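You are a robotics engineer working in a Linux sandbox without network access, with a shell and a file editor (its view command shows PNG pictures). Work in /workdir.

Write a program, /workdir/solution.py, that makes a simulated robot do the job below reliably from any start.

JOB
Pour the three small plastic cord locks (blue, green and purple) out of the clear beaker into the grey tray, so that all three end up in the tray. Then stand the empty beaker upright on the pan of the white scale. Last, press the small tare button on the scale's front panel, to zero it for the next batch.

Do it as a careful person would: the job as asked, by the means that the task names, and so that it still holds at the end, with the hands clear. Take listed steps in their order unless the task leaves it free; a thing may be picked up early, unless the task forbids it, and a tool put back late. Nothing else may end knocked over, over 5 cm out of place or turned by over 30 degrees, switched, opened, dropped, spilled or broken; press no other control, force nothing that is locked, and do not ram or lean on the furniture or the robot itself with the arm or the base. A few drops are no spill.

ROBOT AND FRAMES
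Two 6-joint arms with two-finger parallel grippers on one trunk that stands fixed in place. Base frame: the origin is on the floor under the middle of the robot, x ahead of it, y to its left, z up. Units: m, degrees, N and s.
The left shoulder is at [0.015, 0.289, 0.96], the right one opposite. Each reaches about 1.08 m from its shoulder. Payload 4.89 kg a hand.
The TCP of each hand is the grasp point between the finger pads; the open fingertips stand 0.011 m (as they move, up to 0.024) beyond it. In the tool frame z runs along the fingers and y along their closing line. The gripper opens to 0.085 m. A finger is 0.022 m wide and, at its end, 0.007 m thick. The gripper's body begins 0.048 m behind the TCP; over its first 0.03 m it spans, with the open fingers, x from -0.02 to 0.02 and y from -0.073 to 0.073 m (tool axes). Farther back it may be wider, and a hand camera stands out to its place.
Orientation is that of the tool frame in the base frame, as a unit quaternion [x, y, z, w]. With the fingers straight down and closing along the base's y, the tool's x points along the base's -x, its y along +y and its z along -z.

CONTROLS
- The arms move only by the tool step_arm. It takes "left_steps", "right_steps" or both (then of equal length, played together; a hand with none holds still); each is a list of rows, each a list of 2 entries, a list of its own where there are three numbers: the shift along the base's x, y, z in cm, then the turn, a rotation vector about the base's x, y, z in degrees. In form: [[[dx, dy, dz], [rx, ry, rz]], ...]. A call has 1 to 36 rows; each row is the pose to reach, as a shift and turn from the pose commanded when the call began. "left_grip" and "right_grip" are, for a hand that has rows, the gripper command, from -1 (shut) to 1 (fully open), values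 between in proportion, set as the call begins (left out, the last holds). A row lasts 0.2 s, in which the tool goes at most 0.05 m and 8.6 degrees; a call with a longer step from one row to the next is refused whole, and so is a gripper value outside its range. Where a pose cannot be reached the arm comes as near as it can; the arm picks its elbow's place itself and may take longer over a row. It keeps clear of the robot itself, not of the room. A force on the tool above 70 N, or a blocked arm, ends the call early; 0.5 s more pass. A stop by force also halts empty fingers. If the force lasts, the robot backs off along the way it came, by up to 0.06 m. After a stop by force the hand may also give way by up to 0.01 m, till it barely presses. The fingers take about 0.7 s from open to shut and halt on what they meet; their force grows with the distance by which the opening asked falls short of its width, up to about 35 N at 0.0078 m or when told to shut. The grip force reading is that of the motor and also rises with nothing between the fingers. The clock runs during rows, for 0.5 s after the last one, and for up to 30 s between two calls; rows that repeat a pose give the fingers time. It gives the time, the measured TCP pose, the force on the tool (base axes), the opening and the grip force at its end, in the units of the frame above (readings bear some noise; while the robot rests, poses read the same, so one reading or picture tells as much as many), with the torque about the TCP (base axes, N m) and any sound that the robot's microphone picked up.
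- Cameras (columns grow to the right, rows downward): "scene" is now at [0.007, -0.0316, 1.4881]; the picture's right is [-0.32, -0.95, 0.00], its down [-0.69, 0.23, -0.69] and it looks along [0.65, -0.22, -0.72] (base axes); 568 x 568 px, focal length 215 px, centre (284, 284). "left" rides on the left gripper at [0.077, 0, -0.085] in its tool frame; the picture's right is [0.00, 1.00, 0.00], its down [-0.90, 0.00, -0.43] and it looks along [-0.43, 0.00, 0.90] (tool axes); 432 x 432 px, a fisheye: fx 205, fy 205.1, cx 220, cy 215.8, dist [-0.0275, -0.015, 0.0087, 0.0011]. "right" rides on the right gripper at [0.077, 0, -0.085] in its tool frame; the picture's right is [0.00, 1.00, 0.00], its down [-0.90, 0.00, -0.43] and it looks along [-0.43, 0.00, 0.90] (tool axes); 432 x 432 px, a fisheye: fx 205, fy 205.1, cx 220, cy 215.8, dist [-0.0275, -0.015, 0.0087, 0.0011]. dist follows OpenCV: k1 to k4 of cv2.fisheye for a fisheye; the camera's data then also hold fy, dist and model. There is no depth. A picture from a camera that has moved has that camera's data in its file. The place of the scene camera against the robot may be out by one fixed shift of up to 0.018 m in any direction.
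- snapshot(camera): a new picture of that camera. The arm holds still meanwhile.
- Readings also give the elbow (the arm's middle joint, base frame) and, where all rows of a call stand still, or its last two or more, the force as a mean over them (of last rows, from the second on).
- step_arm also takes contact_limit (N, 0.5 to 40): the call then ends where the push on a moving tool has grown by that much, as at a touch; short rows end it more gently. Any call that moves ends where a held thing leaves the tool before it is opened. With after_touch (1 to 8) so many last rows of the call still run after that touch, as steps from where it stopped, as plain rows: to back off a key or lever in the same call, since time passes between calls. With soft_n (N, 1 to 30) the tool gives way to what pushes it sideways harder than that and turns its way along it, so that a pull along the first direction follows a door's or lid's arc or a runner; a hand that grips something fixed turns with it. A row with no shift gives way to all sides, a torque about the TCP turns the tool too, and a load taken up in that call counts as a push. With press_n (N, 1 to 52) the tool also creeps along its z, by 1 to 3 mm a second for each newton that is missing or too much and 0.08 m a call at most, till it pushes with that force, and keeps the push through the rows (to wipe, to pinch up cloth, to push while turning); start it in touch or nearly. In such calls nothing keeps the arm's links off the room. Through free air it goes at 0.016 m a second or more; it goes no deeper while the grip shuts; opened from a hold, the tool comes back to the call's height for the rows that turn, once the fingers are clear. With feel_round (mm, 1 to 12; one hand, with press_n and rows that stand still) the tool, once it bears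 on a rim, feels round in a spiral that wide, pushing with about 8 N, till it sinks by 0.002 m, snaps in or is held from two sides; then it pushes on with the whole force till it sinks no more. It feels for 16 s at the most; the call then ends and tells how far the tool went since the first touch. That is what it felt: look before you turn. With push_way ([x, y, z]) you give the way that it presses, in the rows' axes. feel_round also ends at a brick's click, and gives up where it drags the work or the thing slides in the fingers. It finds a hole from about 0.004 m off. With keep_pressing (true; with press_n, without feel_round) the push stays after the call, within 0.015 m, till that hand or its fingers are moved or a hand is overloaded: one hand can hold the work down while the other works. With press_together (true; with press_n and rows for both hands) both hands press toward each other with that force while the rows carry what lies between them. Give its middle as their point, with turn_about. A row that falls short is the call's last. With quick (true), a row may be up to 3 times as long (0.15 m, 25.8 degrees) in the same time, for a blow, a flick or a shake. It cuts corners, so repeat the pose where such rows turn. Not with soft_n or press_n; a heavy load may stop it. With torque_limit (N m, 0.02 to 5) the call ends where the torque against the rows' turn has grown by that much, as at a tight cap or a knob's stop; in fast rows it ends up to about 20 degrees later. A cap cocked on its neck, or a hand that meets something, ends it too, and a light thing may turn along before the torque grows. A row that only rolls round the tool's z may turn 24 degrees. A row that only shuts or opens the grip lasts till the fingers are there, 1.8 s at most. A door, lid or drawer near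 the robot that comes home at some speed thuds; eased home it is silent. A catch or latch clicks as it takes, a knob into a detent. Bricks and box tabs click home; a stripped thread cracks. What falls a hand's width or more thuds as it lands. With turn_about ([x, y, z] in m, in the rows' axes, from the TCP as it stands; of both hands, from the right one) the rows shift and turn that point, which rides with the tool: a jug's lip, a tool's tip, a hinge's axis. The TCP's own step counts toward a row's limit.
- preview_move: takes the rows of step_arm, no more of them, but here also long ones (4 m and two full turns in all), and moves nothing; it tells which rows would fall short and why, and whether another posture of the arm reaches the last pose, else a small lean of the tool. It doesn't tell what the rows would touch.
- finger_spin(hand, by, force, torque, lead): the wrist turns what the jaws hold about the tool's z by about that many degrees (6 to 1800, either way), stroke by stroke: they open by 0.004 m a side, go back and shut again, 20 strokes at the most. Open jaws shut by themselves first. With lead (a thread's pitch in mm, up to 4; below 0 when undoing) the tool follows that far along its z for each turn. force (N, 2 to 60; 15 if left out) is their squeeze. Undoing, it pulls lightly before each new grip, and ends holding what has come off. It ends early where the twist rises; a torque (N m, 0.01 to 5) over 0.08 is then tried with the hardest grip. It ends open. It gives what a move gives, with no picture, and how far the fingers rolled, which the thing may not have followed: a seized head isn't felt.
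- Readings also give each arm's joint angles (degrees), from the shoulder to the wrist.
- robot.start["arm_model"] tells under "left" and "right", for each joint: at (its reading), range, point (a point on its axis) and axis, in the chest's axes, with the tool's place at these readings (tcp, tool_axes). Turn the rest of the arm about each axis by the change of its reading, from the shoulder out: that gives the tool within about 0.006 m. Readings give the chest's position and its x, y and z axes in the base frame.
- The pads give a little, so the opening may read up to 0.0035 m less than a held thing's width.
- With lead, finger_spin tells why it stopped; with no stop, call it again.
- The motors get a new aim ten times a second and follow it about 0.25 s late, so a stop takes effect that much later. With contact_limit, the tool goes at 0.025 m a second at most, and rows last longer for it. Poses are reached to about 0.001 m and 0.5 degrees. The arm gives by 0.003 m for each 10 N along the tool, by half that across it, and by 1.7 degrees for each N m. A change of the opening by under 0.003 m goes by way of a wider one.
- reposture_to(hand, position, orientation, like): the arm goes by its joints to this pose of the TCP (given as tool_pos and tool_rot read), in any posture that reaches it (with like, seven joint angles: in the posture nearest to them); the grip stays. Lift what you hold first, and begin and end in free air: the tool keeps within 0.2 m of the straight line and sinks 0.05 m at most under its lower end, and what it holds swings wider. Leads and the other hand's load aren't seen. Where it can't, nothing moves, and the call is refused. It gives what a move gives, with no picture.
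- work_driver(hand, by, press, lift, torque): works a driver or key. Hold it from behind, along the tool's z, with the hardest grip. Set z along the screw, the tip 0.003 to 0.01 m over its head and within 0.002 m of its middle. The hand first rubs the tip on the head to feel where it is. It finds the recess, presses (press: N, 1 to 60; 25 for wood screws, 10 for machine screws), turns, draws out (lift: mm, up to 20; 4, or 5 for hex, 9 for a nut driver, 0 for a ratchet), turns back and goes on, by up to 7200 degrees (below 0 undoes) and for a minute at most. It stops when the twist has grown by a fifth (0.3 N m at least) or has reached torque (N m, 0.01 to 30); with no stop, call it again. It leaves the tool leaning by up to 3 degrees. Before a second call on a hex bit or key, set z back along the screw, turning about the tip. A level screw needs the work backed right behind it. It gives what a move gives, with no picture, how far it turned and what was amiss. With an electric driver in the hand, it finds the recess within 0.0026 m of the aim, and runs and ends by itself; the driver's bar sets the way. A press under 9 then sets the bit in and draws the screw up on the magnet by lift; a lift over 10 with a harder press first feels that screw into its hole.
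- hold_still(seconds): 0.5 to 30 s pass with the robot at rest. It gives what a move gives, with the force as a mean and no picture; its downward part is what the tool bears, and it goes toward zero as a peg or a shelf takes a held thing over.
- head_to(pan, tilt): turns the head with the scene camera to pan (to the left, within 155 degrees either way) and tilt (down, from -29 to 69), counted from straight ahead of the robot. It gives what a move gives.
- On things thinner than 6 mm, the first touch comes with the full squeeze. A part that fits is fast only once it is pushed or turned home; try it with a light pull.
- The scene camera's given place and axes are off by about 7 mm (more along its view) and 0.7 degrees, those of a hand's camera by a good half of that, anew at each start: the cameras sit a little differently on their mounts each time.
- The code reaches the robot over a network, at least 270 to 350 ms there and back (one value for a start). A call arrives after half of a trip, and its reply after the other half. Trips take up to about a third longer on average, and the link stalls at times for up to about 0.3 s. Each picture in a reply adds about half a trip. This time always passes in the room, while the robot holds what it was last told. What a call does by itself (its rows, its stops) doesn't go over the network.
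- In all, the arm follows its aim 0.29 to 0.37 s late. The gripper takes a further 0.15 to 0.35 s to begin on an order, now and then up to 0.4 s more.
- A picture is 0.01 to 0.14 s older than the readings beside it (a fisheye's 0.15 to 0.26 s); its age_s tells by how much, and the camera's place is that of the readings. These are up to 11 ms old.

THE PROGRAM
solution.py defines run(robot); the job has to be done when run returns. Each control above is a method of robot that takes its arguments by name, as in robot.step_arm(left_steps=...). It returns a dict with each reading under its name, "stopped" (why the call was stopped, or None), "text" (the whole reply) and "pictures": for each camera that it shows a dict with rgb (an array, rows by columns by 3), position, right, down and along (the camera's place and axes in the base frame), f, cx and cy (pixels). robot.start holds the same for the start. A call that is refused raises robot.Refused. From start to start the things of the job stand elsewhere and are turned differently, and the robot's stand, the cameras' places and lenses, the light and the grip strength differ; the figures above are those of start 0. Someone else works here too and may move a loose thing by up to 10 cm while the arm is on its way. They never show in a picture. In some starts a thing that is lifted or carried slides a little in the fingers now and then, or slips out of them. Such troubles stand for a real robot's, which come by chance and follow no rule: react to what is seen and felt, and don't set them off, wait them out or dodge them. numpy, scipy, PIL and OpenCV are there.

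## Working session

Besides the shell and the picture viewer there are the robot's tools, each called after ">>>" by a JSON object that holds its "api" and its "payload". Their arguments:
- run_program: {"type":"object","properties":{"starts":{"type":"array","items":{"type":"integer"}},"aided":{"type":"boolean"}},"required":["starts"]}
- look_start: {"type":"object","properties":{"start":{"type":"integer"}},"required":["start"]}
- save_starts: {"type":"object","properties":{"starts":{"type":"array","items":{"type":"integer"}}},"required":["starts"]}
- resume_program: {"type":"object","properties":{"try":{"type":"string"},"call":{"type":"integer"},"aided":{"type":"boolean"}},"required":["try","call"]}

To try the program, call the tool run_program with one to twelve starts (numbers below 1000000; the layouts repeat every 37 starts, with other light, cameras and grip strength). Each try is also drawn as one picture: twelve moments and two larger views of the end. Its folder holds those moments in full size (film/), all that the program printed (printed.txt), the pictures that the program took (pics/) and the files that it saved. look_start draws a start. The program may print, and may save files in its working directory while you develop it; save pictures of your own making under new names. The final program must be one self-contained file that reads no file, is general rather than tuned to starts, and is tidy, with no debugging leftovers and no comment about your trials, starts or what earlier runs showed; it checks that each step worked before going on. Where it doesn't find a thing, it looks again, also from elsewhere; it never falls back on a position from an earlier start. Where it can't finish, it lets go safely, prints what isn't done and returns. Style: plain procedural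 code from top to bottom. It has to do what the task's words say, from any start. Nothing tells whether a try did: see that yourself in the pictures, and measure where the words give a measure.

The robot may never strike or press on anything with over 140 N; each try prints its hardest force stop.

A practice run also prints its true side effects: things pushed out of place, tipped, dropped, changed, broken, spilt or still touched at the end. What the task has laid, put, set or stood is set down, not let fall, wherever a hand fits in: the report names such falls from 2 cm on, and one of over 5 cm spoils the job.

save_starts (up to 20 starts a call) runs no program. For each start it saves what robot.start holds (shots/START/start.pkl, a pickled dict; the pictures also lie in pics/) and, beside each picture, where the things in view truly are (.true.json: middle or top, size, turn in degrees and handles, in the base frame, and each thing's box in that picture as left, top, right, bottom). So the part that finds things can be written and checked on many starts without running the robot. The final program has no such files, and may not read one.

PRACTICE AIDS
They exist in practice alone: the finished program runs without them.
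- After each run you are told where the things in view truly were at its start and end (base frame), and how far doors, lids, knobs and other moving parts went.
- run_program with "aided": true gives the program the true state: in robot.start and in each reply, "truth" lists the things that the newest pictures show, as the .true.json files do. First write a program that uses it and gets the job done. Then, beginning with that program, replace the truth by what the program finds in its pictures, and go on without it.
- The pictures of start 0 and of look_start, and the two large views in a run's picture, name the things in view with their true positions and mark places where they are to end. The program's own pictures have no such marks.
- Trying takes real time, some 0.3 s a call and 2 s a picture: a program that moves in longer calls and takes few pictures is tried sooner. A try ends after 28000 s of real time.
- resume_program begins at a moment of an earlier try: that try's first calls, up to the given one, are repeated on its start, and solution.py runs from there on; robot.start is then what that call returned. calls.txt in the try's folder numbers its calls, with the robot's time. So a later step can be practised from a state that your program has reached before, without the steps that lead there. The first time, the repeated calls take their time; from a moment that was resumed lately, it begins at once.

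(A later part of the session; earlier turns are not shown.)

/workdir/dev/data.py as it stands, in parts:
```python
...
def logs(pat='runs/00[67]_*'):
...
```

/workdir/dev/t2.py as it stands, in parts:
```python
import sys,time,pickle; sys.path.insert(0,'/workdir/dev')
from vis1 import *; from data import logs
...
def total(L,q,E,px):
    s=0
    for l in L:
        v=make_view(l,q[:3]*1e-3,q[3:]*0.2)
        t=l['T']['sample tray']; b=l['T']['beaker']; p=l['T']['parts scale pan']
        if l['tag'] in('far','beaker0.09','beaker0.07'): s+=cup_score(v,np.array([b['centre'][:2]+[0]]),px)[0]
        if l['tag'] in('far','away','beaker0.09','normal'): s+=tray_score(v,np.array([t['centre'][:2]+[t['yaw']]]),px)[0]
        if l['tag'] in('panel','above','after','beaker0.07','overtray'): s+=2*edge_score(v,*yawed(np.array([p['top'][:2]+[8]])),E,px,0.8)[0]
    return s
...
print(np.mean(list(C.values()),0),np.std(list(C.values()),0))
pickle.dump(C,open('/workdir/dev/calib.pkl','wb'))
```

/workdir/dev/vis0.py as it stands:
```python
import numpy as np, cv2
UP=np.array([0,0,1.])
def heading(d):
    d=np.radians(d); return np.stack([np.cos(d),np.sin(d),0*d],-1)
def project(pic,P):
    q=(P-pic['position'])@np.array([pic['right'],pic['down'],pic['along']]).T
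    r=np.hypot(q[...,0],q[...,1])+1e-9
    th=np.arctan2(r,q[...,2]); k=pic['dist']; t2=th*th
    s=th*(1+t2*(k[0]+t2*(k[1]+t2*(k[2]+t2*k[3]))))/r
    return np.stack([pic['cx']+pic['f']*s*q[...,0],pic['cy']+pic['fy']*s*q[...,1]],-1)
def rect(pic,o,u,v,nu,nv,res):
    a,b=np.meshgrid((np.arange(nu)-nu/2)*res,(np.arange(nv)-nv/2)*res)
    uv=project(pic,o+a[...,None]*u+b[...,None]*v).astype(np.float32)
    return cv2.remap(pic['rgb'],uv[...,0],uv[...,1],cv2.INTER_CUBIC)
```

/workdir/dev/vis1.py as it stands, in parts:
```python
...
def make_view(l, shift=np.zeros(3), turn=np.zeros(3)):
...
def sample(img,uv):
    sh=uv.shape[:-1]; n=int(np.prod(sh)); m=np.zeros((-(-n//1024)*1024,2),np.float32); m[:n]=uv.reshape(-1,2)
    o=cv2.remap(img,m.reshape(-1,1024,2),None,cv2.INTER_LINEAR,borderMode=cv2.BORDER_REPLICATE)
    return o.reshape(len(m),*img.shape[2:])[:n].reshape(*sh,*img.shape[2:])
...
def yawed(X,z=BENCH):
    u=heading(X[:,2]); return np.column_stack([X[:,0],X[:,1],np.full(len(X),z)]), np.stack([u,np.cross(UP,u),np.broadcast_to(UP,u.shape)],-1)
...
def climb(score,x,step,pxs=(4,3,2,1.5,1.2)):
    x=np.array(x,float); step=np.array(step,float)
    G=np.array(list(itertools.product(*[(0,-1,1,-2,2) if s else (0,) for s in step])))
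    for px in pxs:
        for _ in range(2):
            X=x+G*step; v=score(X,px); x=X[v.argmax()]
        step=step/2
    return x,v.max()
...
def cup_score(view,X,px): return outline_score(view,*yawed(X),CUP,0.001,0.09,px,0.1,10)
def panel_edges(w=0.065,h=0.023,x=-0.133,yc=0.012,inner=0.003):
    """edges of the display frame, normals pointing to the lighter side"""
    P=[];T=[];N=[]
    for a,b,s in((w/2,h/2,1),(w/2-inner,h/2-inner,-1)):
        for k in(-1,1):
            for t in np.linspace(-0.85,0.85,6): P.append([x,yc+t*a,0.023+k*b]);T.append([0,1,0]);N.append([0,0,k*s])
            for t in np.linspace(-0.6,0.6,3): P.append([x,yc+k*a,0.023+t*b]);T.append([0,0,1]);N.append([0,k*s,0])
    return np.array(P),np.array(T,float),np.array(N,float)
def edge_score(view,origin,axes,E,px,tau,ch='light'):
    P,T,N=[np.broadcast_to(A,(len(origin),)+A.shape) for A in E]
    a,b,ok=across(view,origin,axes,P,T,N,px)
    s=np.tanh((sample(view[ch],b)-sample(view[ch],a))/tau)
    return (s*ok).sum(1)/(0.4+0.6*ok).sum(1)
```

View /workdir/pics/g.png

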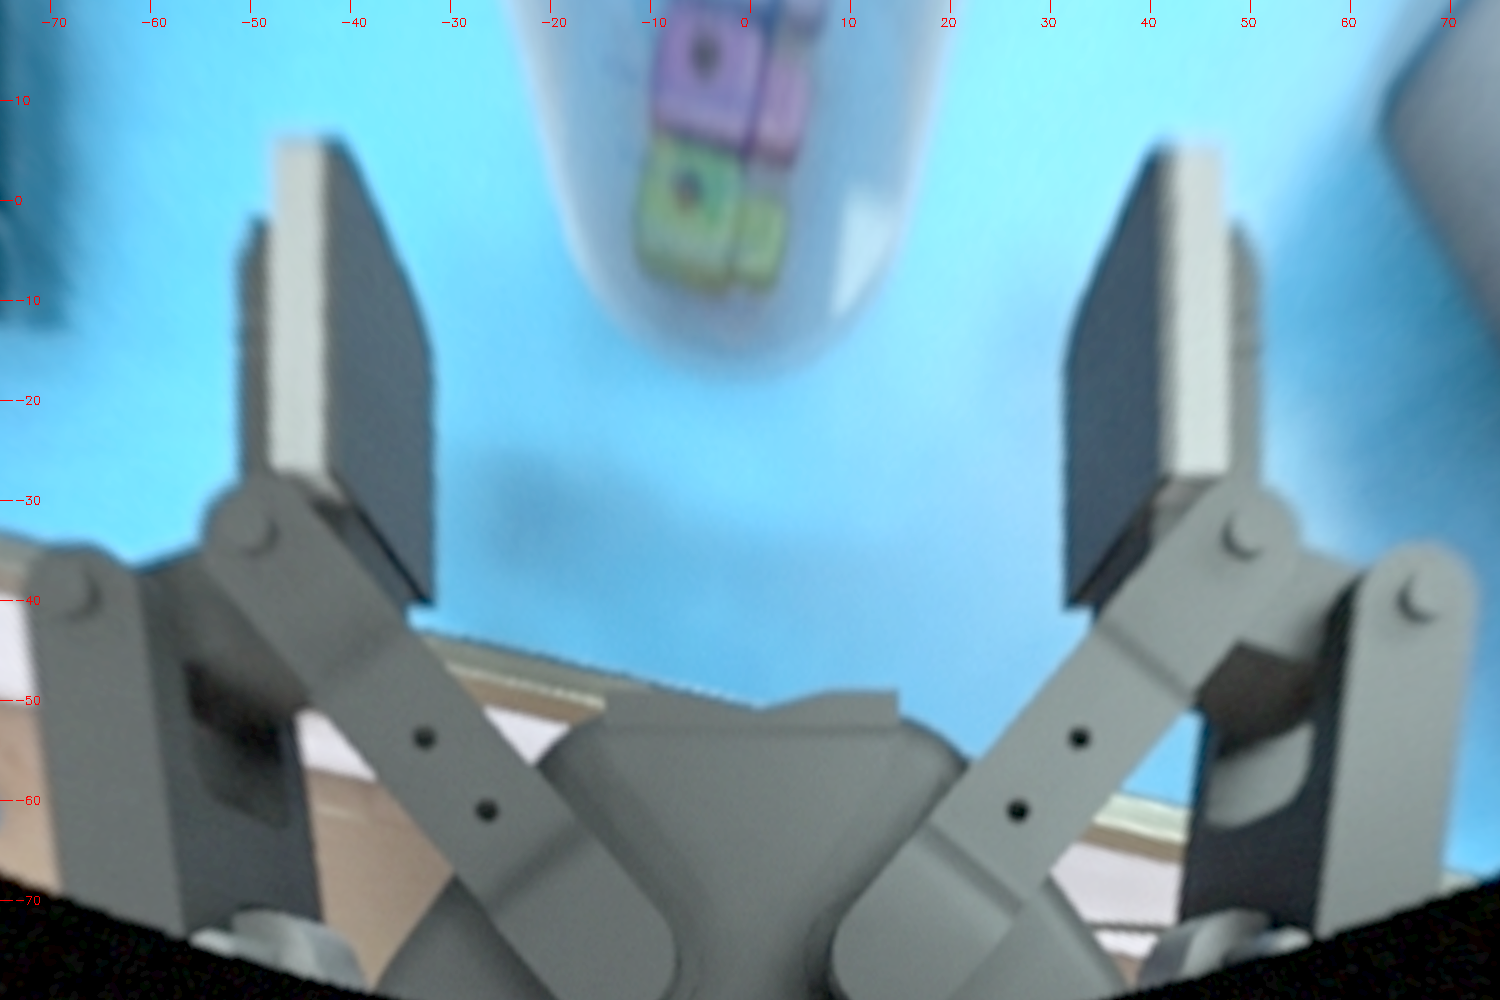

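```bash
cd /workdir; cat >> dev/vis1.py <<'E'
HOLES=np.array([[0.018,s*y,z] for s in(-1,1) for y,z in((0.0292,-0.0570),(0.0238,-0.0635))])
def calibrate(v,holes=HOLES):
    spots=cv2.GaussianBlur(v['light'],(0,0),4)-cv2.GaussianBlur(v['light'],(0,0),1.5)
    def score(X,px):
        s=sample(spots,project(v,v['p']+(holes-X[:,None])@v['R'].as_matrix().T))
        return s.mean(1)+s.min(1)
    g=np.arange(-0.012,0.0121,0.0006)
    X=np.stack(np.meshgrid(g,g,g),-1).reshape(-1,3)
    return climb(score,X[score(X,0).argmax()],[0.0003]*3,(0,0,0))
E
cat > dev/t3.py <<'E'
import sys,time,pickle; sys.path.insert(0,'/workdir/dev')
from vis1 import *; from data import logs
import glob
C={};Eb=[]
for r in sorted(glob.glob('/workdir/runs/00[67]_*')):
    r=r.split('/')[-1]; D=logs('runs/'+r)
    if len(D)<10: continue
    o=r; ds=[]
    for l in D:
        if l['tag'] in('far','beaker0.07','normal'):
            d,s=calibrate(make_view(l)); o+=f" {np.round(d*1e3,1)} {s:.2f}"; ds.append(d)
    C[r]=ds[0]; e=[]
    for tag in('far','beaker0.09','beaker0.07'):
        l=[l for l in D if l['tag']==tag][0]
        v=make_view(l,ds[0]); c=l['T']['beaker']['centre']
        x,s=climb(lambda X,px:cup_score(v,X,px),c[:2]+[0],[0.004,0.004,0]); e+=list((x[:2]-c[:2])*1e3)
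    for tag in('panel','above'):
        l=[l for l in D if l['tag']==tag][0]
        v=make_view(l,ds[0]); c=l['T']['parts scale pan']['top']; E=panel_edges(0.066,0.023,-0.133,0.012,0.0033)
        x,s=climb(lambda X,px:edge_score(v,*yawed(X),E,px,0.8),c[:2]+[8],[0.002,0.002,0],(2,2,1.5,1.2)); e+=list((x[:2]-c[:2])*1e3)
    Eb.append(e); print(o,np.round(e,1))
print(np.mean(list(C.values()),0)*1e3,np.std(list(C.values()),0)*1e3)
print(np.round(np.mean(Eb,0),1),np.round(np.std(Eb,0),1))
pickle.dump(C,open('/workdir/dev/calib.pkl','wb'))
E
python3 dev/t3.py
```

```text
006_start0 [ 1.4  5.9 -1.6] 1.05 [ 1.3  5.7 -1.7] 1.03 [-2.6 -7.9  2.8] 0.66 [-1.5  3.  -0.2  2.  -0.8  1.8  3.2  2.   2.   1.3]
006_start1 [-0.7 -0.2 -0.7] 1.10 [-0.3 -0.2  0.2] 1.03 [ 8.6  8.2 -0.8] 0.53 [-0.8  1.3 -1.5  0.8 -1.5  0.5  4.2  4.5  3.5  3.2]
006_start14 [-0.4  1.  -2.3] 1.17 [-0.8  1.  -2.9] 1.15 [ 7.1 10.1 -4.1] 0.55 [-1.3 -0.8 -0.   0.8  0.   0.8  0.8  1.2 -1.   1. ]
006_start23 [-5.  -0.5  2. ] 1.19 [-5.3 -0.7  2.5] 1.13 [1.  7.9 1. ] 0.52 [-3.5 -0.5 -2.2  1.  -1.8  0.8  0.7  2.  -0.5  2. ]
006_start3 [ 4.3  1.7 -1.7] 1.20 [ 4.   1.8 -1.1] 1.15 [11.4 10.9 -2.5] 0.55 [0.5 2.3 0.7 2.  0.5 1.8 1.2 0.5 0.  0. ]
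006_start6 [-1.5  1.4  2.3] 1.16 [-1.4  1.9  2.3] 1.17 [ 6.4 11.2  1.1] 0.56 [-0.2  1.8 -0.2  1.5 -0.5  1.5  1.8  1.   0.2  0.5]
007_start10 [-2.9  2.2 -0.8] 1.17 [-2.6  2.1 -1. ] 1.22 [ 5.8 11.5 -2.5] 0.53 [ 2.  -1.   0.8 -0.3  0.8  0.   2.2  3.   1.   2.3]
007_start11 [ 3.1  0.3 -7.3] 1.06 [ 2.8  0.4 -7.1] 0.99 [12.1 10.2 -9.6] 0.54 [-0.3  0.5  0.2  1.   0.8  1.   1.8  1.3  0.2  0.3]
007_start12 [ 1.  -6.3 -1.9] 1.02 [ 1.  -6.1 -1.8] 0.96 [ 1.2 -6.6 -2. ] 0.97 [10.6  2.2 -3.1] 0.54 [-0.5  0.8 -0.2  1.   0.7  1.3  1.8  2.5  0.8  2. ]
007_start13 [-0.5 -0.8 -0.1] 1.06 [-0.6 -0.6  0.5] 1.06 [ 8.   7.  -0.9] 0.53 [ 2.   0.5  2.5  0.8  2.2  1.3 -1.   2.3 -2.   1.5]
007_start15 [-3.4 -2.3  5. ] 1.36 [-3.9 -2.   5.5] 1.38 [4.1 6.9 4.6] 0.59 [-0.8  1.  -1.5  1.  -1.2  0.8  2.   3.3  0.8  2. ]
007_start2 [ 2.2 -1.4 -4.6] 0.89 [ 3.1 -2.  -4.1] 0.84 [12.6  7.  -5.9] 0.48 [ 0.8  3.8 -0.5  2.   0.2  1.3  3.5  3.   2.5  1.8]
007_start4 [ 1.8  2.1 -9.6] 1.20 [ 1.9  2.5 -9.6] 1.19 [ 11.   11.2 -11.6] 0.52 [0.2 0.  0.2 0.3 0.  0.5 2.  3.3 0.7 2.3]
007_start5 [-5.   2.   3.6] 1.25 [-4.7  1.8  3.4] 1.26 [2.8 9.9 3.4] 0.52 [-0.8 -0.3 -0.8  0.5 -0.8  0.3  3.5  5.   2.   4. ]
007_start7 [ 1.7 -1.1  6.5] 1.48 [ 1.  -1.5  5.7] 1.55 [7.9 6.7 5.5] 0.57 [-1.  -0.8  0.8  0.   0.5  0.5 -0.3  2.5 -1.   2.7]
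007_start8 [ 0.1 -4.7 -0.2] 1.42 [-0.2 -4.6  0.4] 1.42 [ 7.8  2.5 -0.2] 0.60 [ 0.2  0.8  1.3  1.5  1.   1.3 -0.5  3.7 -2.   2.8]
007_start9 [-0.2  4.9  1.4] 1.11 [-0.1  4.6  1.3] 1.14 [ 9.5 -4.   0.7] 0.50 [-1.8  1.8 -2.2  1.  -1.   1.   6.   5.   5.   3.8]
[-0.22058824  0.26029412 -0.56470588] [2.58600924 2.94884148 3.96947043]
[-0.4  0.8 -0.2  1.  -0.   0.9  1.9  2.7  0.7  2. ] [1.3 1.3 1.2 0.6 1.  0.5 1.7 1.3 1.8 1.1]
```

```bash
cd /workdir && ls dev runs | head -100 && cat dev/aided3.py
```

```text
dev:
aided.py
aided2.py
aided3.py
base.py
calib.pkl
data.py
grid.py
showlog.py
t1.py
t2.py
t3.py
vis0.py
vis1.py

runs:
003_start0
004_start0
005_start0
006_start0
006_start1
006_start14
006_start23
006_start3
006_start6
007_start10
007_start11
007_start12
007_start13
007_start15
007_start2
007_start3
007_start4
007_start5
007_start7
007_start8
007_start9
import numpy as np, cv2, pickle
from scipy.spatial.transform import Rotation as Rot

UP = np.array([0., 0., 1.])
SHOULDER = np.array([0.06, -0.42])
S = {}
LOG = []
OUT = open('moves.txt','w',buffering=1)

def heading(deg):
    return np.array([np.cos(np.radians(deg)), np.sin(np.radians(deg)), 0.0])

def tool_frame(azimuth, pitch, roll=0.0):
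    z = heading(azimuth)*np.cos(np.radians(pitch)) - UP*np.sin(np.radians(pitch))
    y = heading(azimuth+90)
    return Rot.from_matrix(np.column_stack([np.cross(y, z), y, z])) * Rot.from_euler('z', roll, degrees=True)

def arm_azimuth(p):
    d = p[:2]-SHOULDER
    return np.degrees(np.arctan2(d[1], d[0]) - np.arcsin(0.127/np.linalg.norm(d)))

def pose(hand='right'):
    return np.array(S['r'][hand+'_tool_pos']), Rot.from_quat(S['r'][hand+'_tool_rot'])

def follow(robot, way, hand='right', step=0.04, turn=7.0, grip=None, **kw):
    p, R = pose(hand)
    poses = []
    for q, Q in way:
        d = np.array(q)-p; w = (Q*R.inv()).as_rotvec(degrees=True)
        n = int(max(1, np.ceil(np.linalg.norm(d)/step), np.ceil(np.linalg.norm(w)/turn)))
        poses += [(p+d*i/n, Rot.from_rotvec(w*i/n, degrees=True)*R) for i in range(1, n+1)]
        p, R = np.array(q), Q
    while poses:
        p, R = pose(hand)
        rows = []
        while poses and len(rows) < 36 and (poses[0][1]*R.inv()).magnitude() < 2.4:
            q, Q = poses.pop(0)
            rows.append([(100*(q-p)).tolist(), (Q*R.inv()).as_rotvec(degrees=True).tolist()])
        a = {hand+'_steps': rows}
        if grip is not None: a[hand+'_grip'] = grip
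        r = S['r'] = robot.step_arm(**a, **kw)
        print('  t%.1f'%r['t'], r['right_tool_pos'], r['right_joint angles'], 'gap', r['right_finger_gap'], 'F', r['right_contact_force'], r['right_grasp_force'], [l[:150] for l in r['text'].split('\n') if not l.startswith(('left','right','chest','head','t:'))], file=OUT)
        if r['stopped']: return False
    return True

def move(robot, p, R=None, **kw):
    return follow(robot, [(p, pose(kw.get('hand', 'right'))[1] if R is None else R)], **kw)

T = {}
def snap(robot, tag, c='right'):
    r = robot.snapshot(camera=c)
    LOG.append(dict(tag=tag, cam=c, pic=r['pictures'][c], truth=r['truth'], state={k: v for k, v in S['r'].items() if k not in ('pictures', 'truth')}))
    for t in r['truth']:
        if t['name'] in ('beaker', 'sample tray', 'parts scale') and t['name'] in T and np.linalg.norm(np.subtract(t['centre'], T[t['name']]['centre'])) > 0.002:
            print('   ', tag, t['name'], t['centre'], t['yaw'], t['tilt'], file=OUT)
            if t['name'] != 'beaker' or tag.startswith(('far', 'beaker', 'scene')): print('MOVED', tag, t['name'], T[t['name']]['centre'], T[t['name']]['yaw'], t['centre'], t['yaw'])
        T[t['name']] = t
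    return r

def where(name):
    t = T[name]
    return np.array(t.get('centre', t.get('top')))


def job(robot):
    S['r'] = robot.start
    for t in robot.start['truth']: T[t['name']] = t
    p, R = pose('left')
    follow(robot, [(p+[-0.08, 0, 0.02], R), ([0.33, 0.36, 1.2], R)], hand='left')
    move(robot, [0.42, -0.36, 1.2])
    S['r'] = robot.head_to(pan=0, tilt=40)
    snap(robot, 'scene', 'scene')
    A, az, H = 12.0, 12.0, 0.042
    b = where('beaker')*[1, 1, 0] + UP*0.8
    R = tool_frame(5, 50, 180)
    S['r'] = robot.reposture_to(hand='right', position=(b+[-0.08, -0.12, 0.25]).tolist(), orientation=R.as_quat().tolist(), like=[30, 10, 0, 105, 0, -100, 0])
    snap(robot, 'far')
    G = {}
    def inhand(tag):
        snap(robot, tag)
        p, R = pose()
        c = R.inv().apply(where('beaker')-p)
        if np.linalg.norm(c-G.get('c', c)) > 0.003: print('SLID', tag, np.round(c-G['c'], 3), T['beaker']['tilt'])
        G['c'] = c
        return S['r']['right_finger_gap'] > 0.05 and np.linalg.norm(c) < 0.07
    def pick():
        if T['beaker']['tilt'] > 10: return False
        for back, z, pitch in [(0.09, 0.13, 35), (0.07, H+0.02, A), (0.0, H, A)]:
            for k in range(3):
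                b = where('beaker')*[1, 1, 0] + UP*(where('beaker')[2]-0.045)
                move(robot, b-heading(az)*back+UP*z, tool_frame(az, pitch, 180), step=0.025, grip=1)
                snap(robot, 'beaker%.2f' % back)
                if np.linalg.norm((where('beaker')-b)[:2]) < 0.003: break
        p, R = pose()
        move(robot, p, grip=-1)
        G.pop('c', 0)
        inhand('held')
        G['axis'] = R.inv().apply(UP)
        move(robot, p*[1, 1, 0]+UP*0.945, step=0.02)
        return True
    def pour_pose(pitch, roll, low):
        R = tool_frame(arm_azimuth(tray), pitch, 180+roll)
        a = R.apply(G['axis']); f = R.apply(G['c'])-a*0.045
        down = -UP+a*a[2]; down /= max(np.linalg.norm(down), 1e-6)
        lip = f+a*0.09+down*0.035
        mouth = f+a*0.09
        tilt = np.degrees(np.arccos(a[2]))
        aim = mouth+(lip-mouth)*min(1, tilt/90)
        q = tray-aim-a*[1, 1, 0]*0.03
        q[2] = max(0.8+low-lip[2], 0.855-(down*0.035-a*0.09)[2])
        return q, R
    poured = False
    for attempt in range(4):
        if not pick(): print('TIPPED'); return
        if not inhand('lift'): print('LOST lift'); move(robot, pose()[0], grip=1); snap(robot, 'lost'); continue
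        if G['c'][0] < -0.01:
            move(robot, pose()[0]*[1, 1, 0]+UP*0.83, step=0.004, contact_limit=3); inhand('setback')
            move(robot, pose()[0], grip=1)
            move(robot, pose()[0]-heading(az)*0.07+UP*0.01, step=0.02); snap(robot, 'again')
            continue
        if not poured:
            tray = where('sample tray')
            move(robot, *pour_pose(30, 0, 0.06), step=0.025)
            if not inhand('overtray'): print('LOST overtray'); return
            tray = where('sample tray')
            follow(robot, [pour_pose(40, r, 0.06) for r in range(0, 91, 15)])
            if not inhand('roll90'): print('LOST roll90'); return
            tray = where('sample tray')
            follow(robot, [pour_pose(40, r0, low) for r0, low in [(110, 0.055), (125, 0.045), (145, 0.04), (165, 0.04)]]+[pour_pose(28, 165, 0.05)], turn=3)
            if not inhand('steep'): print('LOST steep'); return
            print('    ', [np.round(t['centre']-tray, 3).tolist() for t in LOG[-1]['truth'] if t['name'] == 'cord lock'])
            follow(robot, [pour_pose(40, r, 0.07) for r in range(165, -1, -15)])
            poured = True
            if not inhand('back'): print('LOST back'); return
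        break
    pan = where('parts scale pan')
    az = arm_azimuth(pan); R = tool_frame(az, A, 180)
    goal = pan-heading(az)*0.025-R.apply(G['c'])+UP*0.045
    move(robot, (goal-heading(az)*0.18)*[1, 1, 0]+UP*0.97, R, step=0.03)
    if not inhand('nearpan'): print('LOST nearpan'); return
    pan = where('parts scale pan')
    goal = pan-heading(az)*0.025-R.apply(G['c'])+UP*0.045
    move(robot, goal*[1, 1, 0]+UP*0.96, R, step=0.03)
    if not inhand('overpan'): print('LOST overpan'); return
    move(robot, goal-UP*0.01, R, step=0.004, contact_limit=3); inhand('down')
    p, R = pose()
    move(robot, p, grip=1)
    move(robot, p-heading(az)*0.09+UP*0.015, step=0.02); snap(robot, 'off')
    move(robot, [0.62, -0.15, 1.1], tool_frame(15, 35, 180)); snap(robot, 'away')
    S['r'] = robot.reposture_to(hand='right', position=[0.62, -0.15, 1.1], orientation=tool_frame(10, 65).as_quat().tolist(), like=[10, 10, 0, 90, 120, 90, 0])
    snap(robot, 'normal')
    pan = where('parts scale pan')
    yaw = T['parts scale pan']['yaw']+90
    n = heading(yaw)
    button = pan-n*0.1394-heading(yaw+90)*0.052; button[2] = 0.823
    move(robot, button-n*0.01+UP*0.085, tool_frame(yaw, 45), grip=-1); snap(robot, 'panel')
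    button = np.array(T['parts scale tare button']['handles'][0])
    R = tool_frame(yaw, 68)
    tip = R.apply([-0.011, 0, 0.024])
    move(robot, button-tip-n*0.012+UP*0.04, R); snap(robot, 'above')
    move(robot, button-tip-n*0.012, R, step=0.015)
    move(robot, button-tip+n*0.012, R, step=0.002, contact_limit=5)
    print('PRESS', round((pose()[0]+tip-button)@n, 4), S['r']['right_contact_force'], S['r'].get('heard'), 'click' in S['r']['text'])
    move(robot, button-tip-n*0.012, R)
    move(robot, button-n*0.01+UP*0.085, tool_frame(yaw, 45)); snap(robot, 'after')
    move(robot, [0.6, -0.2, 1.1]); snap(robot, 'end')

def run(robot):
    try: job(robot)
    finally:
        if len(LOG) and LOG[-1]['tag'] != 'end':
            move(robot, pose()[0]+UP*0.1, grip=1); move(robot, [0.6, -0.05, 1.08], tool_frame(10, 50, 180)); snap(robot, 'abort')
        pickle.dump(LOG, open('log.pkl', 'wb'))
```

```bash
cd /workdir/dev && for f in vis0.py vis1.py data.py t3.py showlog.py grid.py; do echo "#### $f"; cat $f; done
```

```text
#### vis0.py
import numpy as np, cv2
UP=np.array([0,0,1.])
def heading(d):
    d=np.radians(d); return np.stack([np.cos(d),np.sin(d),0*d],-1)
def project(pic,P):
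    q=(P-pic['position'])@np.array([pic['right'],pic['down'],pic['along']]).T
    r=np.hypot(q[...,0],q[...,1])+1e-9
    th=np.arctan2(r,q[...,2]); k=pic['dist']; t2=th*th
    s=th*(1+t2*(k[0]+t2*(k[1]+t2*(k[2]+t2*k[3]))))/r
    return np.stack([pic['cx']+pic['f']*s*q[...,0],pic['cy']+pic['fy']*s*q[...,1]],-1)
def rect(pic,o,u,v,nu,nv,res):
    a,b=np.meshgrid((np.arange(nu)-nu/2)*res,(np.arange(nv)-nv/2)*res)
    uv=project(pic,o+a[...,None]*u+b[...,None]*v).astype(np.float32)
    return cv2.remap(pic['rgb'],uv[...,0],uv[...,1],cv2.INTER_CUBIC)
#### vis1.py
import itertools, numpy as np, cv2
from scipy.spatial.transform import Rotation as Rot
from vis0 import project, heading, UP, rect
BENCH=0.8
def make_view(l, shift=np.zeros(3), turn=np.zeros(3)):
    pic=dict(l['pic']); s=l['state']
    R=Rot.from_quat(s['right_tool_rot']); p=np.array(s['right_tool_pos'])
    pic['position']=pic['position']+R.apply(shift)
    W=Rot.from_rotvec(R.apply(turn),degrees=True)
    for k in('right','down','along'): pic[k]=W.apply(pic[k])
    if 'cache' not in l:
        f=cv2.GaussianBlur(pic['rgb'].astype(np.float32),(0,0),0.8)
        l['cache']=dict(blue=(f[...,2]-f[...,0])/(f[...,2]+f[...,0]+20), light=np.log(f.mean(2)+8), smooth=f)
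    pic.update(l['cache']); pic.update(p=p,R=R,gap=s['right_finger_gap'])
    return pic
def sample(img,uv):
    sh=uv.shape[:-1]; n=int(np.prod(sh)); m=np.zeros((-(-n//1024)*1024,2),np.float32); m[:n]=uv.reshape(-1,2)
    o=cv2.remap(img,m.reshape(-1,1024,2),None,cv2.INTER_LINEAR,borderMode=cv2.BORDER_REPLICATE)
    return o.reshape(len(m),*img.shape[2:])[:n].reshape(*sh,*img.shape[2:])
def section(a,b,r,n):
    ang=np.arange(720)*0.5+0.25
    N=heading(ang); P=np.sign(N)*[a/2-r,b/2-r,0]+N*r
    P=np.vstack([P,P[:1]]); ang=np.append(ang,360.25)
    s=np.append(0,np.cumsum(np.linalg.norm(np.diff(P,axis=0),axis=1)))
    t=np.linspace(0,s[-1],n,endpoint=False)
    return np.stack([np.interp(t,s,P[:,k]) for k in range(3)],1), heading(np.interp(t,s,ang)), P[:-1:10]
def outline(eye,sec,z0,z1,m=4):
    P,N,dense=sec; H=len(eye)
    side=((eye[:,None]-P)*N).sum(-1)>0
    w0=side^(eye[:,2:]<z0); w1=side^(eye[:,2:]>z1)
    d=dense[None,:,:2]-eye[:,None,:2]
    az=np.arctan2(eye[:,1:2]*d[...,0]-eye[:,:1]*d[...,1],-(d*eye[:,None,:2]).sum(-1))
    ends=dense[np.stack([az.argmin(1),az.argmax(1)],1)]
    zs=z0+(z1-z0)*(np.arange(m)+0.5)/m
    V=(ends[:,:,None]+zs[:,None]*UP).reshape(H,-1,3)
    b=lambda A: np.broadcast_to(A,(H,)+A.shape)
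    T=np.cross(UP,N)
    Q=np.concatenate([b(P+UP*z0),b(P+UP*z1),V],1)
    return (Q, b(np.vstack([T,T,np.tile(UP,(2*m,1))])), Q-UP*(z0+z1)/2,
            np.concatenate([w0,w1,np.repeat(side.any(1)[:,None],2*m,1)],1))
def across(view,origin,axes,P,T,N,px):
    """pixels just inside and outside of edges given in the frames (origin, axes)"""
    eye=np.einsum('hij,hi->hj',axes,view['position']-origin)
    ray=P-eye[:,None]
    m=np.cross(T,ray); m*=np.sign((m*N).sum(-1,keepdims=True))*np.linalg.norm(ray,axis=-1,keepdims=True)/(np.linalg.norm(m,axis=-1,keepdims=True)+1e-12)*px/view['f']
    world=lambda Q: origin[:,None]+Q@axes.transpose(0,2,1)
    return project(view,world(P-m)),project(view,world(P+m)),seen(view,world(P))
def seen(view,P):
    c=view['R'].inv().apply(view['position']-view['p'])
    d=(P-view['position'])@view['R'].as_matrix()
    ok=(P-view['position'])@view['along']>np.linalg.norm(d,axis=-1)*np.cos(1.04)
    for x in(0.012,-0.012):
        t=(x-c[0])/np.minimum(d[...,0],-1e-6)
        y,z=np.abs(c[1]+t*d[...,1]),c[2]+t*d[...,2]
        g=view['gap']/2; tip=0.013+0.014*np.sqrt(max(0,1-view['gap']/0.086))
        ok&=~((t<1)&((z<-0.044)|((z<tip)&(y>g-0.002-np.maximum(0,-0.02-z)*0.7)&(y<np.maximum(g+0.012,g+0.012-z*1.5)))))
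    return ok
def yawed(X,z=BENCH):
    u=heading(X[:,2]); return np.column_stack([X[:,0],X[:,1],np.full(len(X),z)]), np.stack([u,np.cross(UP,u),np.broadcast_to(UP,u.shape)],-1)
def outline_score(view,origin,axes,sec,z0,z1,px,tau,m=4):
    eye=np.einsum('hij,hi->hj',axes,view['position']-origin)
    P,T,N,w=outline(eye,sec,z0,z1,m)
    a,b,ok=across(view,origin,axes,P,T,N,px)
    s=np.tanh((sample(view['blue'],b)-sample(view['blue'],a))/tau)
    return (s*w*ok).sum(1)/(w*(0.4+0.6*ok)).sum(1)
def climb(score,x,step,pxs=(4,3,2,1.5,1.2)):
    x=np.array(x,float); step=np.array(step,float)
    G=np.array(list(itertools.product(*[(0,-1,1,-2,2) if s else (0,) for s in step])))
    for px in pxs:
        for _ in range(2):
            X=x+G*step; v=score(X,px); x=X[v.argmax()]
        step=step/2
    return x,v.max()
TRAY=section(0.22,0.15,0.004,48); CUP=section(0.07,0.07,0.035,32)
def tray_score(view,X,px): return outline_score(view,*yawed(X),TRAY,0,0.045,px,0.3,3)
def cup_score(view,X,px): return outline_score(view,*yawed(X),CUP,0.001,0.09,px,0.1,10)
def panel_edges(w=0.065,h=0.023,x=-0.133,yc=0.012,inner=0.003):
    """edges of the display frame, normals pointing to the lighter side"""
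    P=[];T=[];N=[]
    for a,b,s in((w/2,h/2,1),(w/2-inner,h/2-inner,-1)):
        for k in(-1,1):
            for t in np.linspace(-0.85,0.85,6): P.append([x,yc+t*a,0.023+k*b]);T.append([0,1,0]);N.append([0,0,k*s])
            for t in np.linspace(-0.6,0.6,3): P.append([x,yc+k*a,0.023+t*b]);T.append([0,0,1]);N.append([0,k*s,0])
    return np.array(P),np.array(T,float),np.array(N,float)
def edge_score(view,origin,axes,E,px,tau,ch='light'):
    P,T,N=[np.broadcast_to(A,(len(origin),)+A.shape) for A in E]
    a,b,ok=across(view,origin,axes,P,T,N,px)
    s=np.tanh((sample(view[ch],b)-sample(view[ch],a))/tau)
    return (s*ok).sum(1)/(0.4+0.6*ok).sum(1)
HOLES=np.array([[0.018,s*y,z] for s in(-1,1) for y,z in((0.0292,-0.0570),(0.0238,-0.0635))])
def calibrate(v,holes=HOLES):
    spots=cv2.GaussianBlur(v['light'],(0,0),4)-cv2.GaussianBlur(v['light'],(0,0),1.5)
    def score(X,px):
        s=sample(spots,project(v,v['p']+(holes-X[:,None])@v['R'].as_matrix().T))
        return s.mean(1)+s.min(1)
    g=np.arange(-0.012,0.0121,0.0006)
    X=np.stack(np.meshgrid(g,g,g),-1).reshape(-1,3)
    return climb(score,X[score(X,0).argmax()],[0.0003]*3,(0,0,0))
#### data.py
import pickle, glob, numpy as np
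def logs(pat='runs/00[67]_*'):
    out=[]
    for d in sorted(glob.glob('/workdir/'+pat)):
        try: L=pickle.load(open(d+'/log.pkl','rb'))
        except Exception: continue
        T={}
        for i,l in enumerate(L):
            for t in l.get('truth') or []: T[t['name']]=t
            l['T']=dict(T); l['run']=d.split('/')[-1]; l['i']=i
            out.append(l)
    return out
#### t3.py
import sys,time,pickle; sys.path.insert(0,'/workdir/dev')
from vis1 import *; from data import logs
import glob
C={};Eb=[]
for r in sorted(glob.glob('/workdir/runs/00[67]_*')):
    r=r.split('/')[-1]; D=logs('runs/'+r)
    if len(D)<10: continue
    o=r; ds=[]
    for l in D:
        if l['tag'] in('far','beaker0.07','normal'):
            d,s=calibrate(make_view(l)); o+=f" {np.round(d*1e3,1)} {s:.2f}"; ds.append(d)
    C[r]=ds[0]; e=[]
    for tag in('far','beaker0.09','beaker0.07'):
        l=[l for l in D if l['tag']==tag][0]
        v=make_view(l,ds[0]); c=l['T']['beaker']['centre']
        x,s=climb(lambda X,px:cup_score(v,X,px),c[:2]+[0],[0.004,0.004,0]); e+=list((x[:2]-c[:2])*1e3)
    for tag in('panel','above'):
        l=[l for l in D if l['tag']==tag][0]
        v=make_view(l,ds[0]); c=l['T']['parts scale pan']['top']; E=panel_edges(0.066,0.023,-0.133,0.012,0.0033)
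        x,s=climb(lambda X,px:edge_score(v,*yawed(X),E,px,0.8),c[:2]+[8],[0.002,0.002,0],(2,2,1.5,1.2)); e+=list((x[:2]-c[:2])*1e3)
    Eb.append(e); print(o,np.round(e,1))
print(np.mean(list(C.values()),0)*1e3,np.std(list(C.values()),0)*1e3)
print(np.round(np.mean(Eb,0),1),np.round(np.std(Eb,0),1))
pickle.dump(C,open('/workdir/dev/calib.pkl','wb'))
#### showlog.py
import sys, cv2, pickle, numpy as np
L=pickle.load(open(sys.argv[1]+'/log.pkl','rb'))
sel=sys.argv[2] if len(sys.argv)>2 else ':'
sc=float(sys.argv[3]) if len(sys.argv)>3 else 0.75
idx=list(range(len(L)))
idx=eval(f'idx[{sel}]') if ':' in sel else [int(i) for i in sel.split(',')]
n=int(432*sc); cols=max(1,min(len(idx),1950//n))
ims=[]
for i in idx:
    im=cv2.resize(L[i]['pic']['rgb'][...,::-1],(n,n),interpolation=cv2.INTER_AREA if sc<1 else cv2.INTER_CUBIC)
    cv2.putText(im,f"{i} {L[i]['tag']}",(3,14),0,0.5,(0,255,255),1); ims.append(im)
while len(ims)%cols: ims.append(ims[0]*0)
cv2.imwrite('/workdir/pics/g.png',np.vstack([np.hstack(ims[i:i+cols]) for i in range(0,len(ims),cols)]))
#### grid.py
import sys, cv2, numpy as np
out=sys.argv[1]; cols=int(sys.argv[2]); sc=float(sys.argv[3]); fs=sys.argv[4:]
ims=[cv2.imread(f) for f in fs]
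h,w=ims[0].shape[:2]
ims=[cv2.resize(i,(int(w*sc),int(h*sc)),interpolation=cv2.INTER_CUBIC) for i in ims]
for i,f in zip(ims,fs): cv2.putText(i,f.split('/')[-1][:-4],(3,14),0,0.5,(0,255,255),1)
while len(ims)%cols: ims.append(ims[0]*0)
cv2.imwrite(out,np.vstack([np.hstack(ims[i:i+cols]) for i in range(0,len(ims),cols)]))
```

```bash
cd /workdir && python dev/showlog.py runs/007_start12 : 0.75 && python - <<'E'
import pickle
L=pickle.load(open('runs/007_start12/log.pkl','rb'))
print(L[1]['truth'])
print({k:v for k,v in L[1]['pic'].items() if k!='rgb'})
print(L[1]['state'].keys())
print(L[1]['state']['text'])
E
```

```text
[{'name': 'beaker', 'centre': [0.58, 0.149, 0.845], 'size': [0.07, 0.07, 0.09], 'yaw': -90.0, 'tilt': 0, 'foot_top_z': [0.8, 0.89]}, {'name': 'sample tray', 'centre': [0.609, -0.091, 0.822], 'size': [0.22, 0.15, 0.045], 'yaw': 108.0, 'tilt': 0, 'foot_top_z': [0.8, 0.845]}, {'name': 'cord lock', 'centre': [0.562, 0.15, 0.809], 'size': [0.028, 0.017, 0.011], 'yaw': -92.0, 'tilt': 0, 'foot_top_z': [0.804, 0.815]}, {'name': 'cord lock', 'centre': [0.58, 0.15, 0.809], 'size': [0.028, 0.017, 0.011], 'yaw': -90.0, 'tilt': 0, 'foot_top_z': [0.804, 0.815]}, {'name': 'cord lock', 'centre': [0.598, 0.15, 0.809], 'size': [0.028, 0.017, 0.011], 'yaw': -88.0, 'tilt': 0, 'foot_top_z': [0.804, 0.815]}, {'name': 'parts scale pan', 'top': [0.909, -0.052, 0.864], 'size': [0.16, 0.2], 'yaw': -82.0}, {'name': 'computer power button', 'centre': [0.508, 0.318, 0.923], 'handles': [[0.506, 0.318, 0.923]], 'moves': 'slides', 'axis': [1.0, 0.0, 0.0], 'now': -0.0, 'shut_open': [0.0, 0.003]}, {'name': 'computer', 'centre': [0.738, 0.36, 1.012], 'size': [0.18, 0.445, 0.425], 'yaw': -90.0, 'tilt': 0, 'foot_top_z': [0.8, 1.225]}, {'name': 'pull tester up button', 'centre': [0.564, 0.647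, 0.954], 'handles': [[0.562, 0.647, 0.955]], 'moves': 'slides', 'axis': [0.85, 0.0, -0.53], 'now': -0.0, 'shut_open': [0.0, 0.003]}]
{'position': array([0.5046, 0.0296, 1.1643]), 'right': array([ 8.720e-02, -9.962e-01,  9.000e-04]), 'down': array([-0.9652, -0.0847, -0.2473]), 'along': array([ 0.2464,  0.0207, -0.9689]), 'f': 205.0, 'cx': 220.0, 'cy': 215.8, 'fy': 205.1, 'dist': array([-0.0275, -0.015 ,  0.0087,  0.0011]), 'model': 'fisheye', 'age_s': 0.206}
dict_keys(['stopped', 'text', 't', 'left_tool_pos', 'left_tool_rot', 'left_contact_force', 'left_moment', 'left_finger_gap', 'left_grasp_force', 'left_joint angles', 'left_elbow', 'right_tool_pos', 'right_tool_rot', 'right_contact_force', 'right_moment', 'right_finger_gap', 'right_grasp_force', 'right_joint angles', 'right_elbow', 'chest position', 'chest axes', 'head pan, tilt'])
t: 11.5
left_tool_pos: [0.3304, 0.3596, 1.2002]
left_tool_rot: [0.0, 1.0, 0.0, 0.0]
left_contact_force: [-0.7, -0.3, 0.3]
left_moment: [-0.01, -0.01, -0.02]
left_finger_gap: 0.0855
left_grasp_force: 0.0
left_joint angles: [-16.4, -32.7, 0.0, 104.2, 71.5, 90.0, -16.4]
left_elbow: [-0.1586, 0.3471, 1.3193]
right_tool_pos: [0.4996, 0.0292, 1.0502]
right_tool_rot: [0.939, 0.042, 0.341, -0.015]
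right_contact_force: [0.2, 0.7, 0.3]
right_moment: [0.03, 0.0, 0.03]
right_finger_gap: 0.0854
right_grasp_force: 0.1
right_joint angles: [41.9, 27.6, 0.0, 69.0, -49.7, -112.6, 29.9]
right_elbow: [0.2032, -0.2846, 1.3393]
chest position: [-0.0, -0.0, 0.9601]
chest axes: [[1.0, 0.0, 0.0], [0.0, 1.0, 0.0], [0.0, 0.0, 1.0]]
head pan, tilt: [0.1, 39.9]
```

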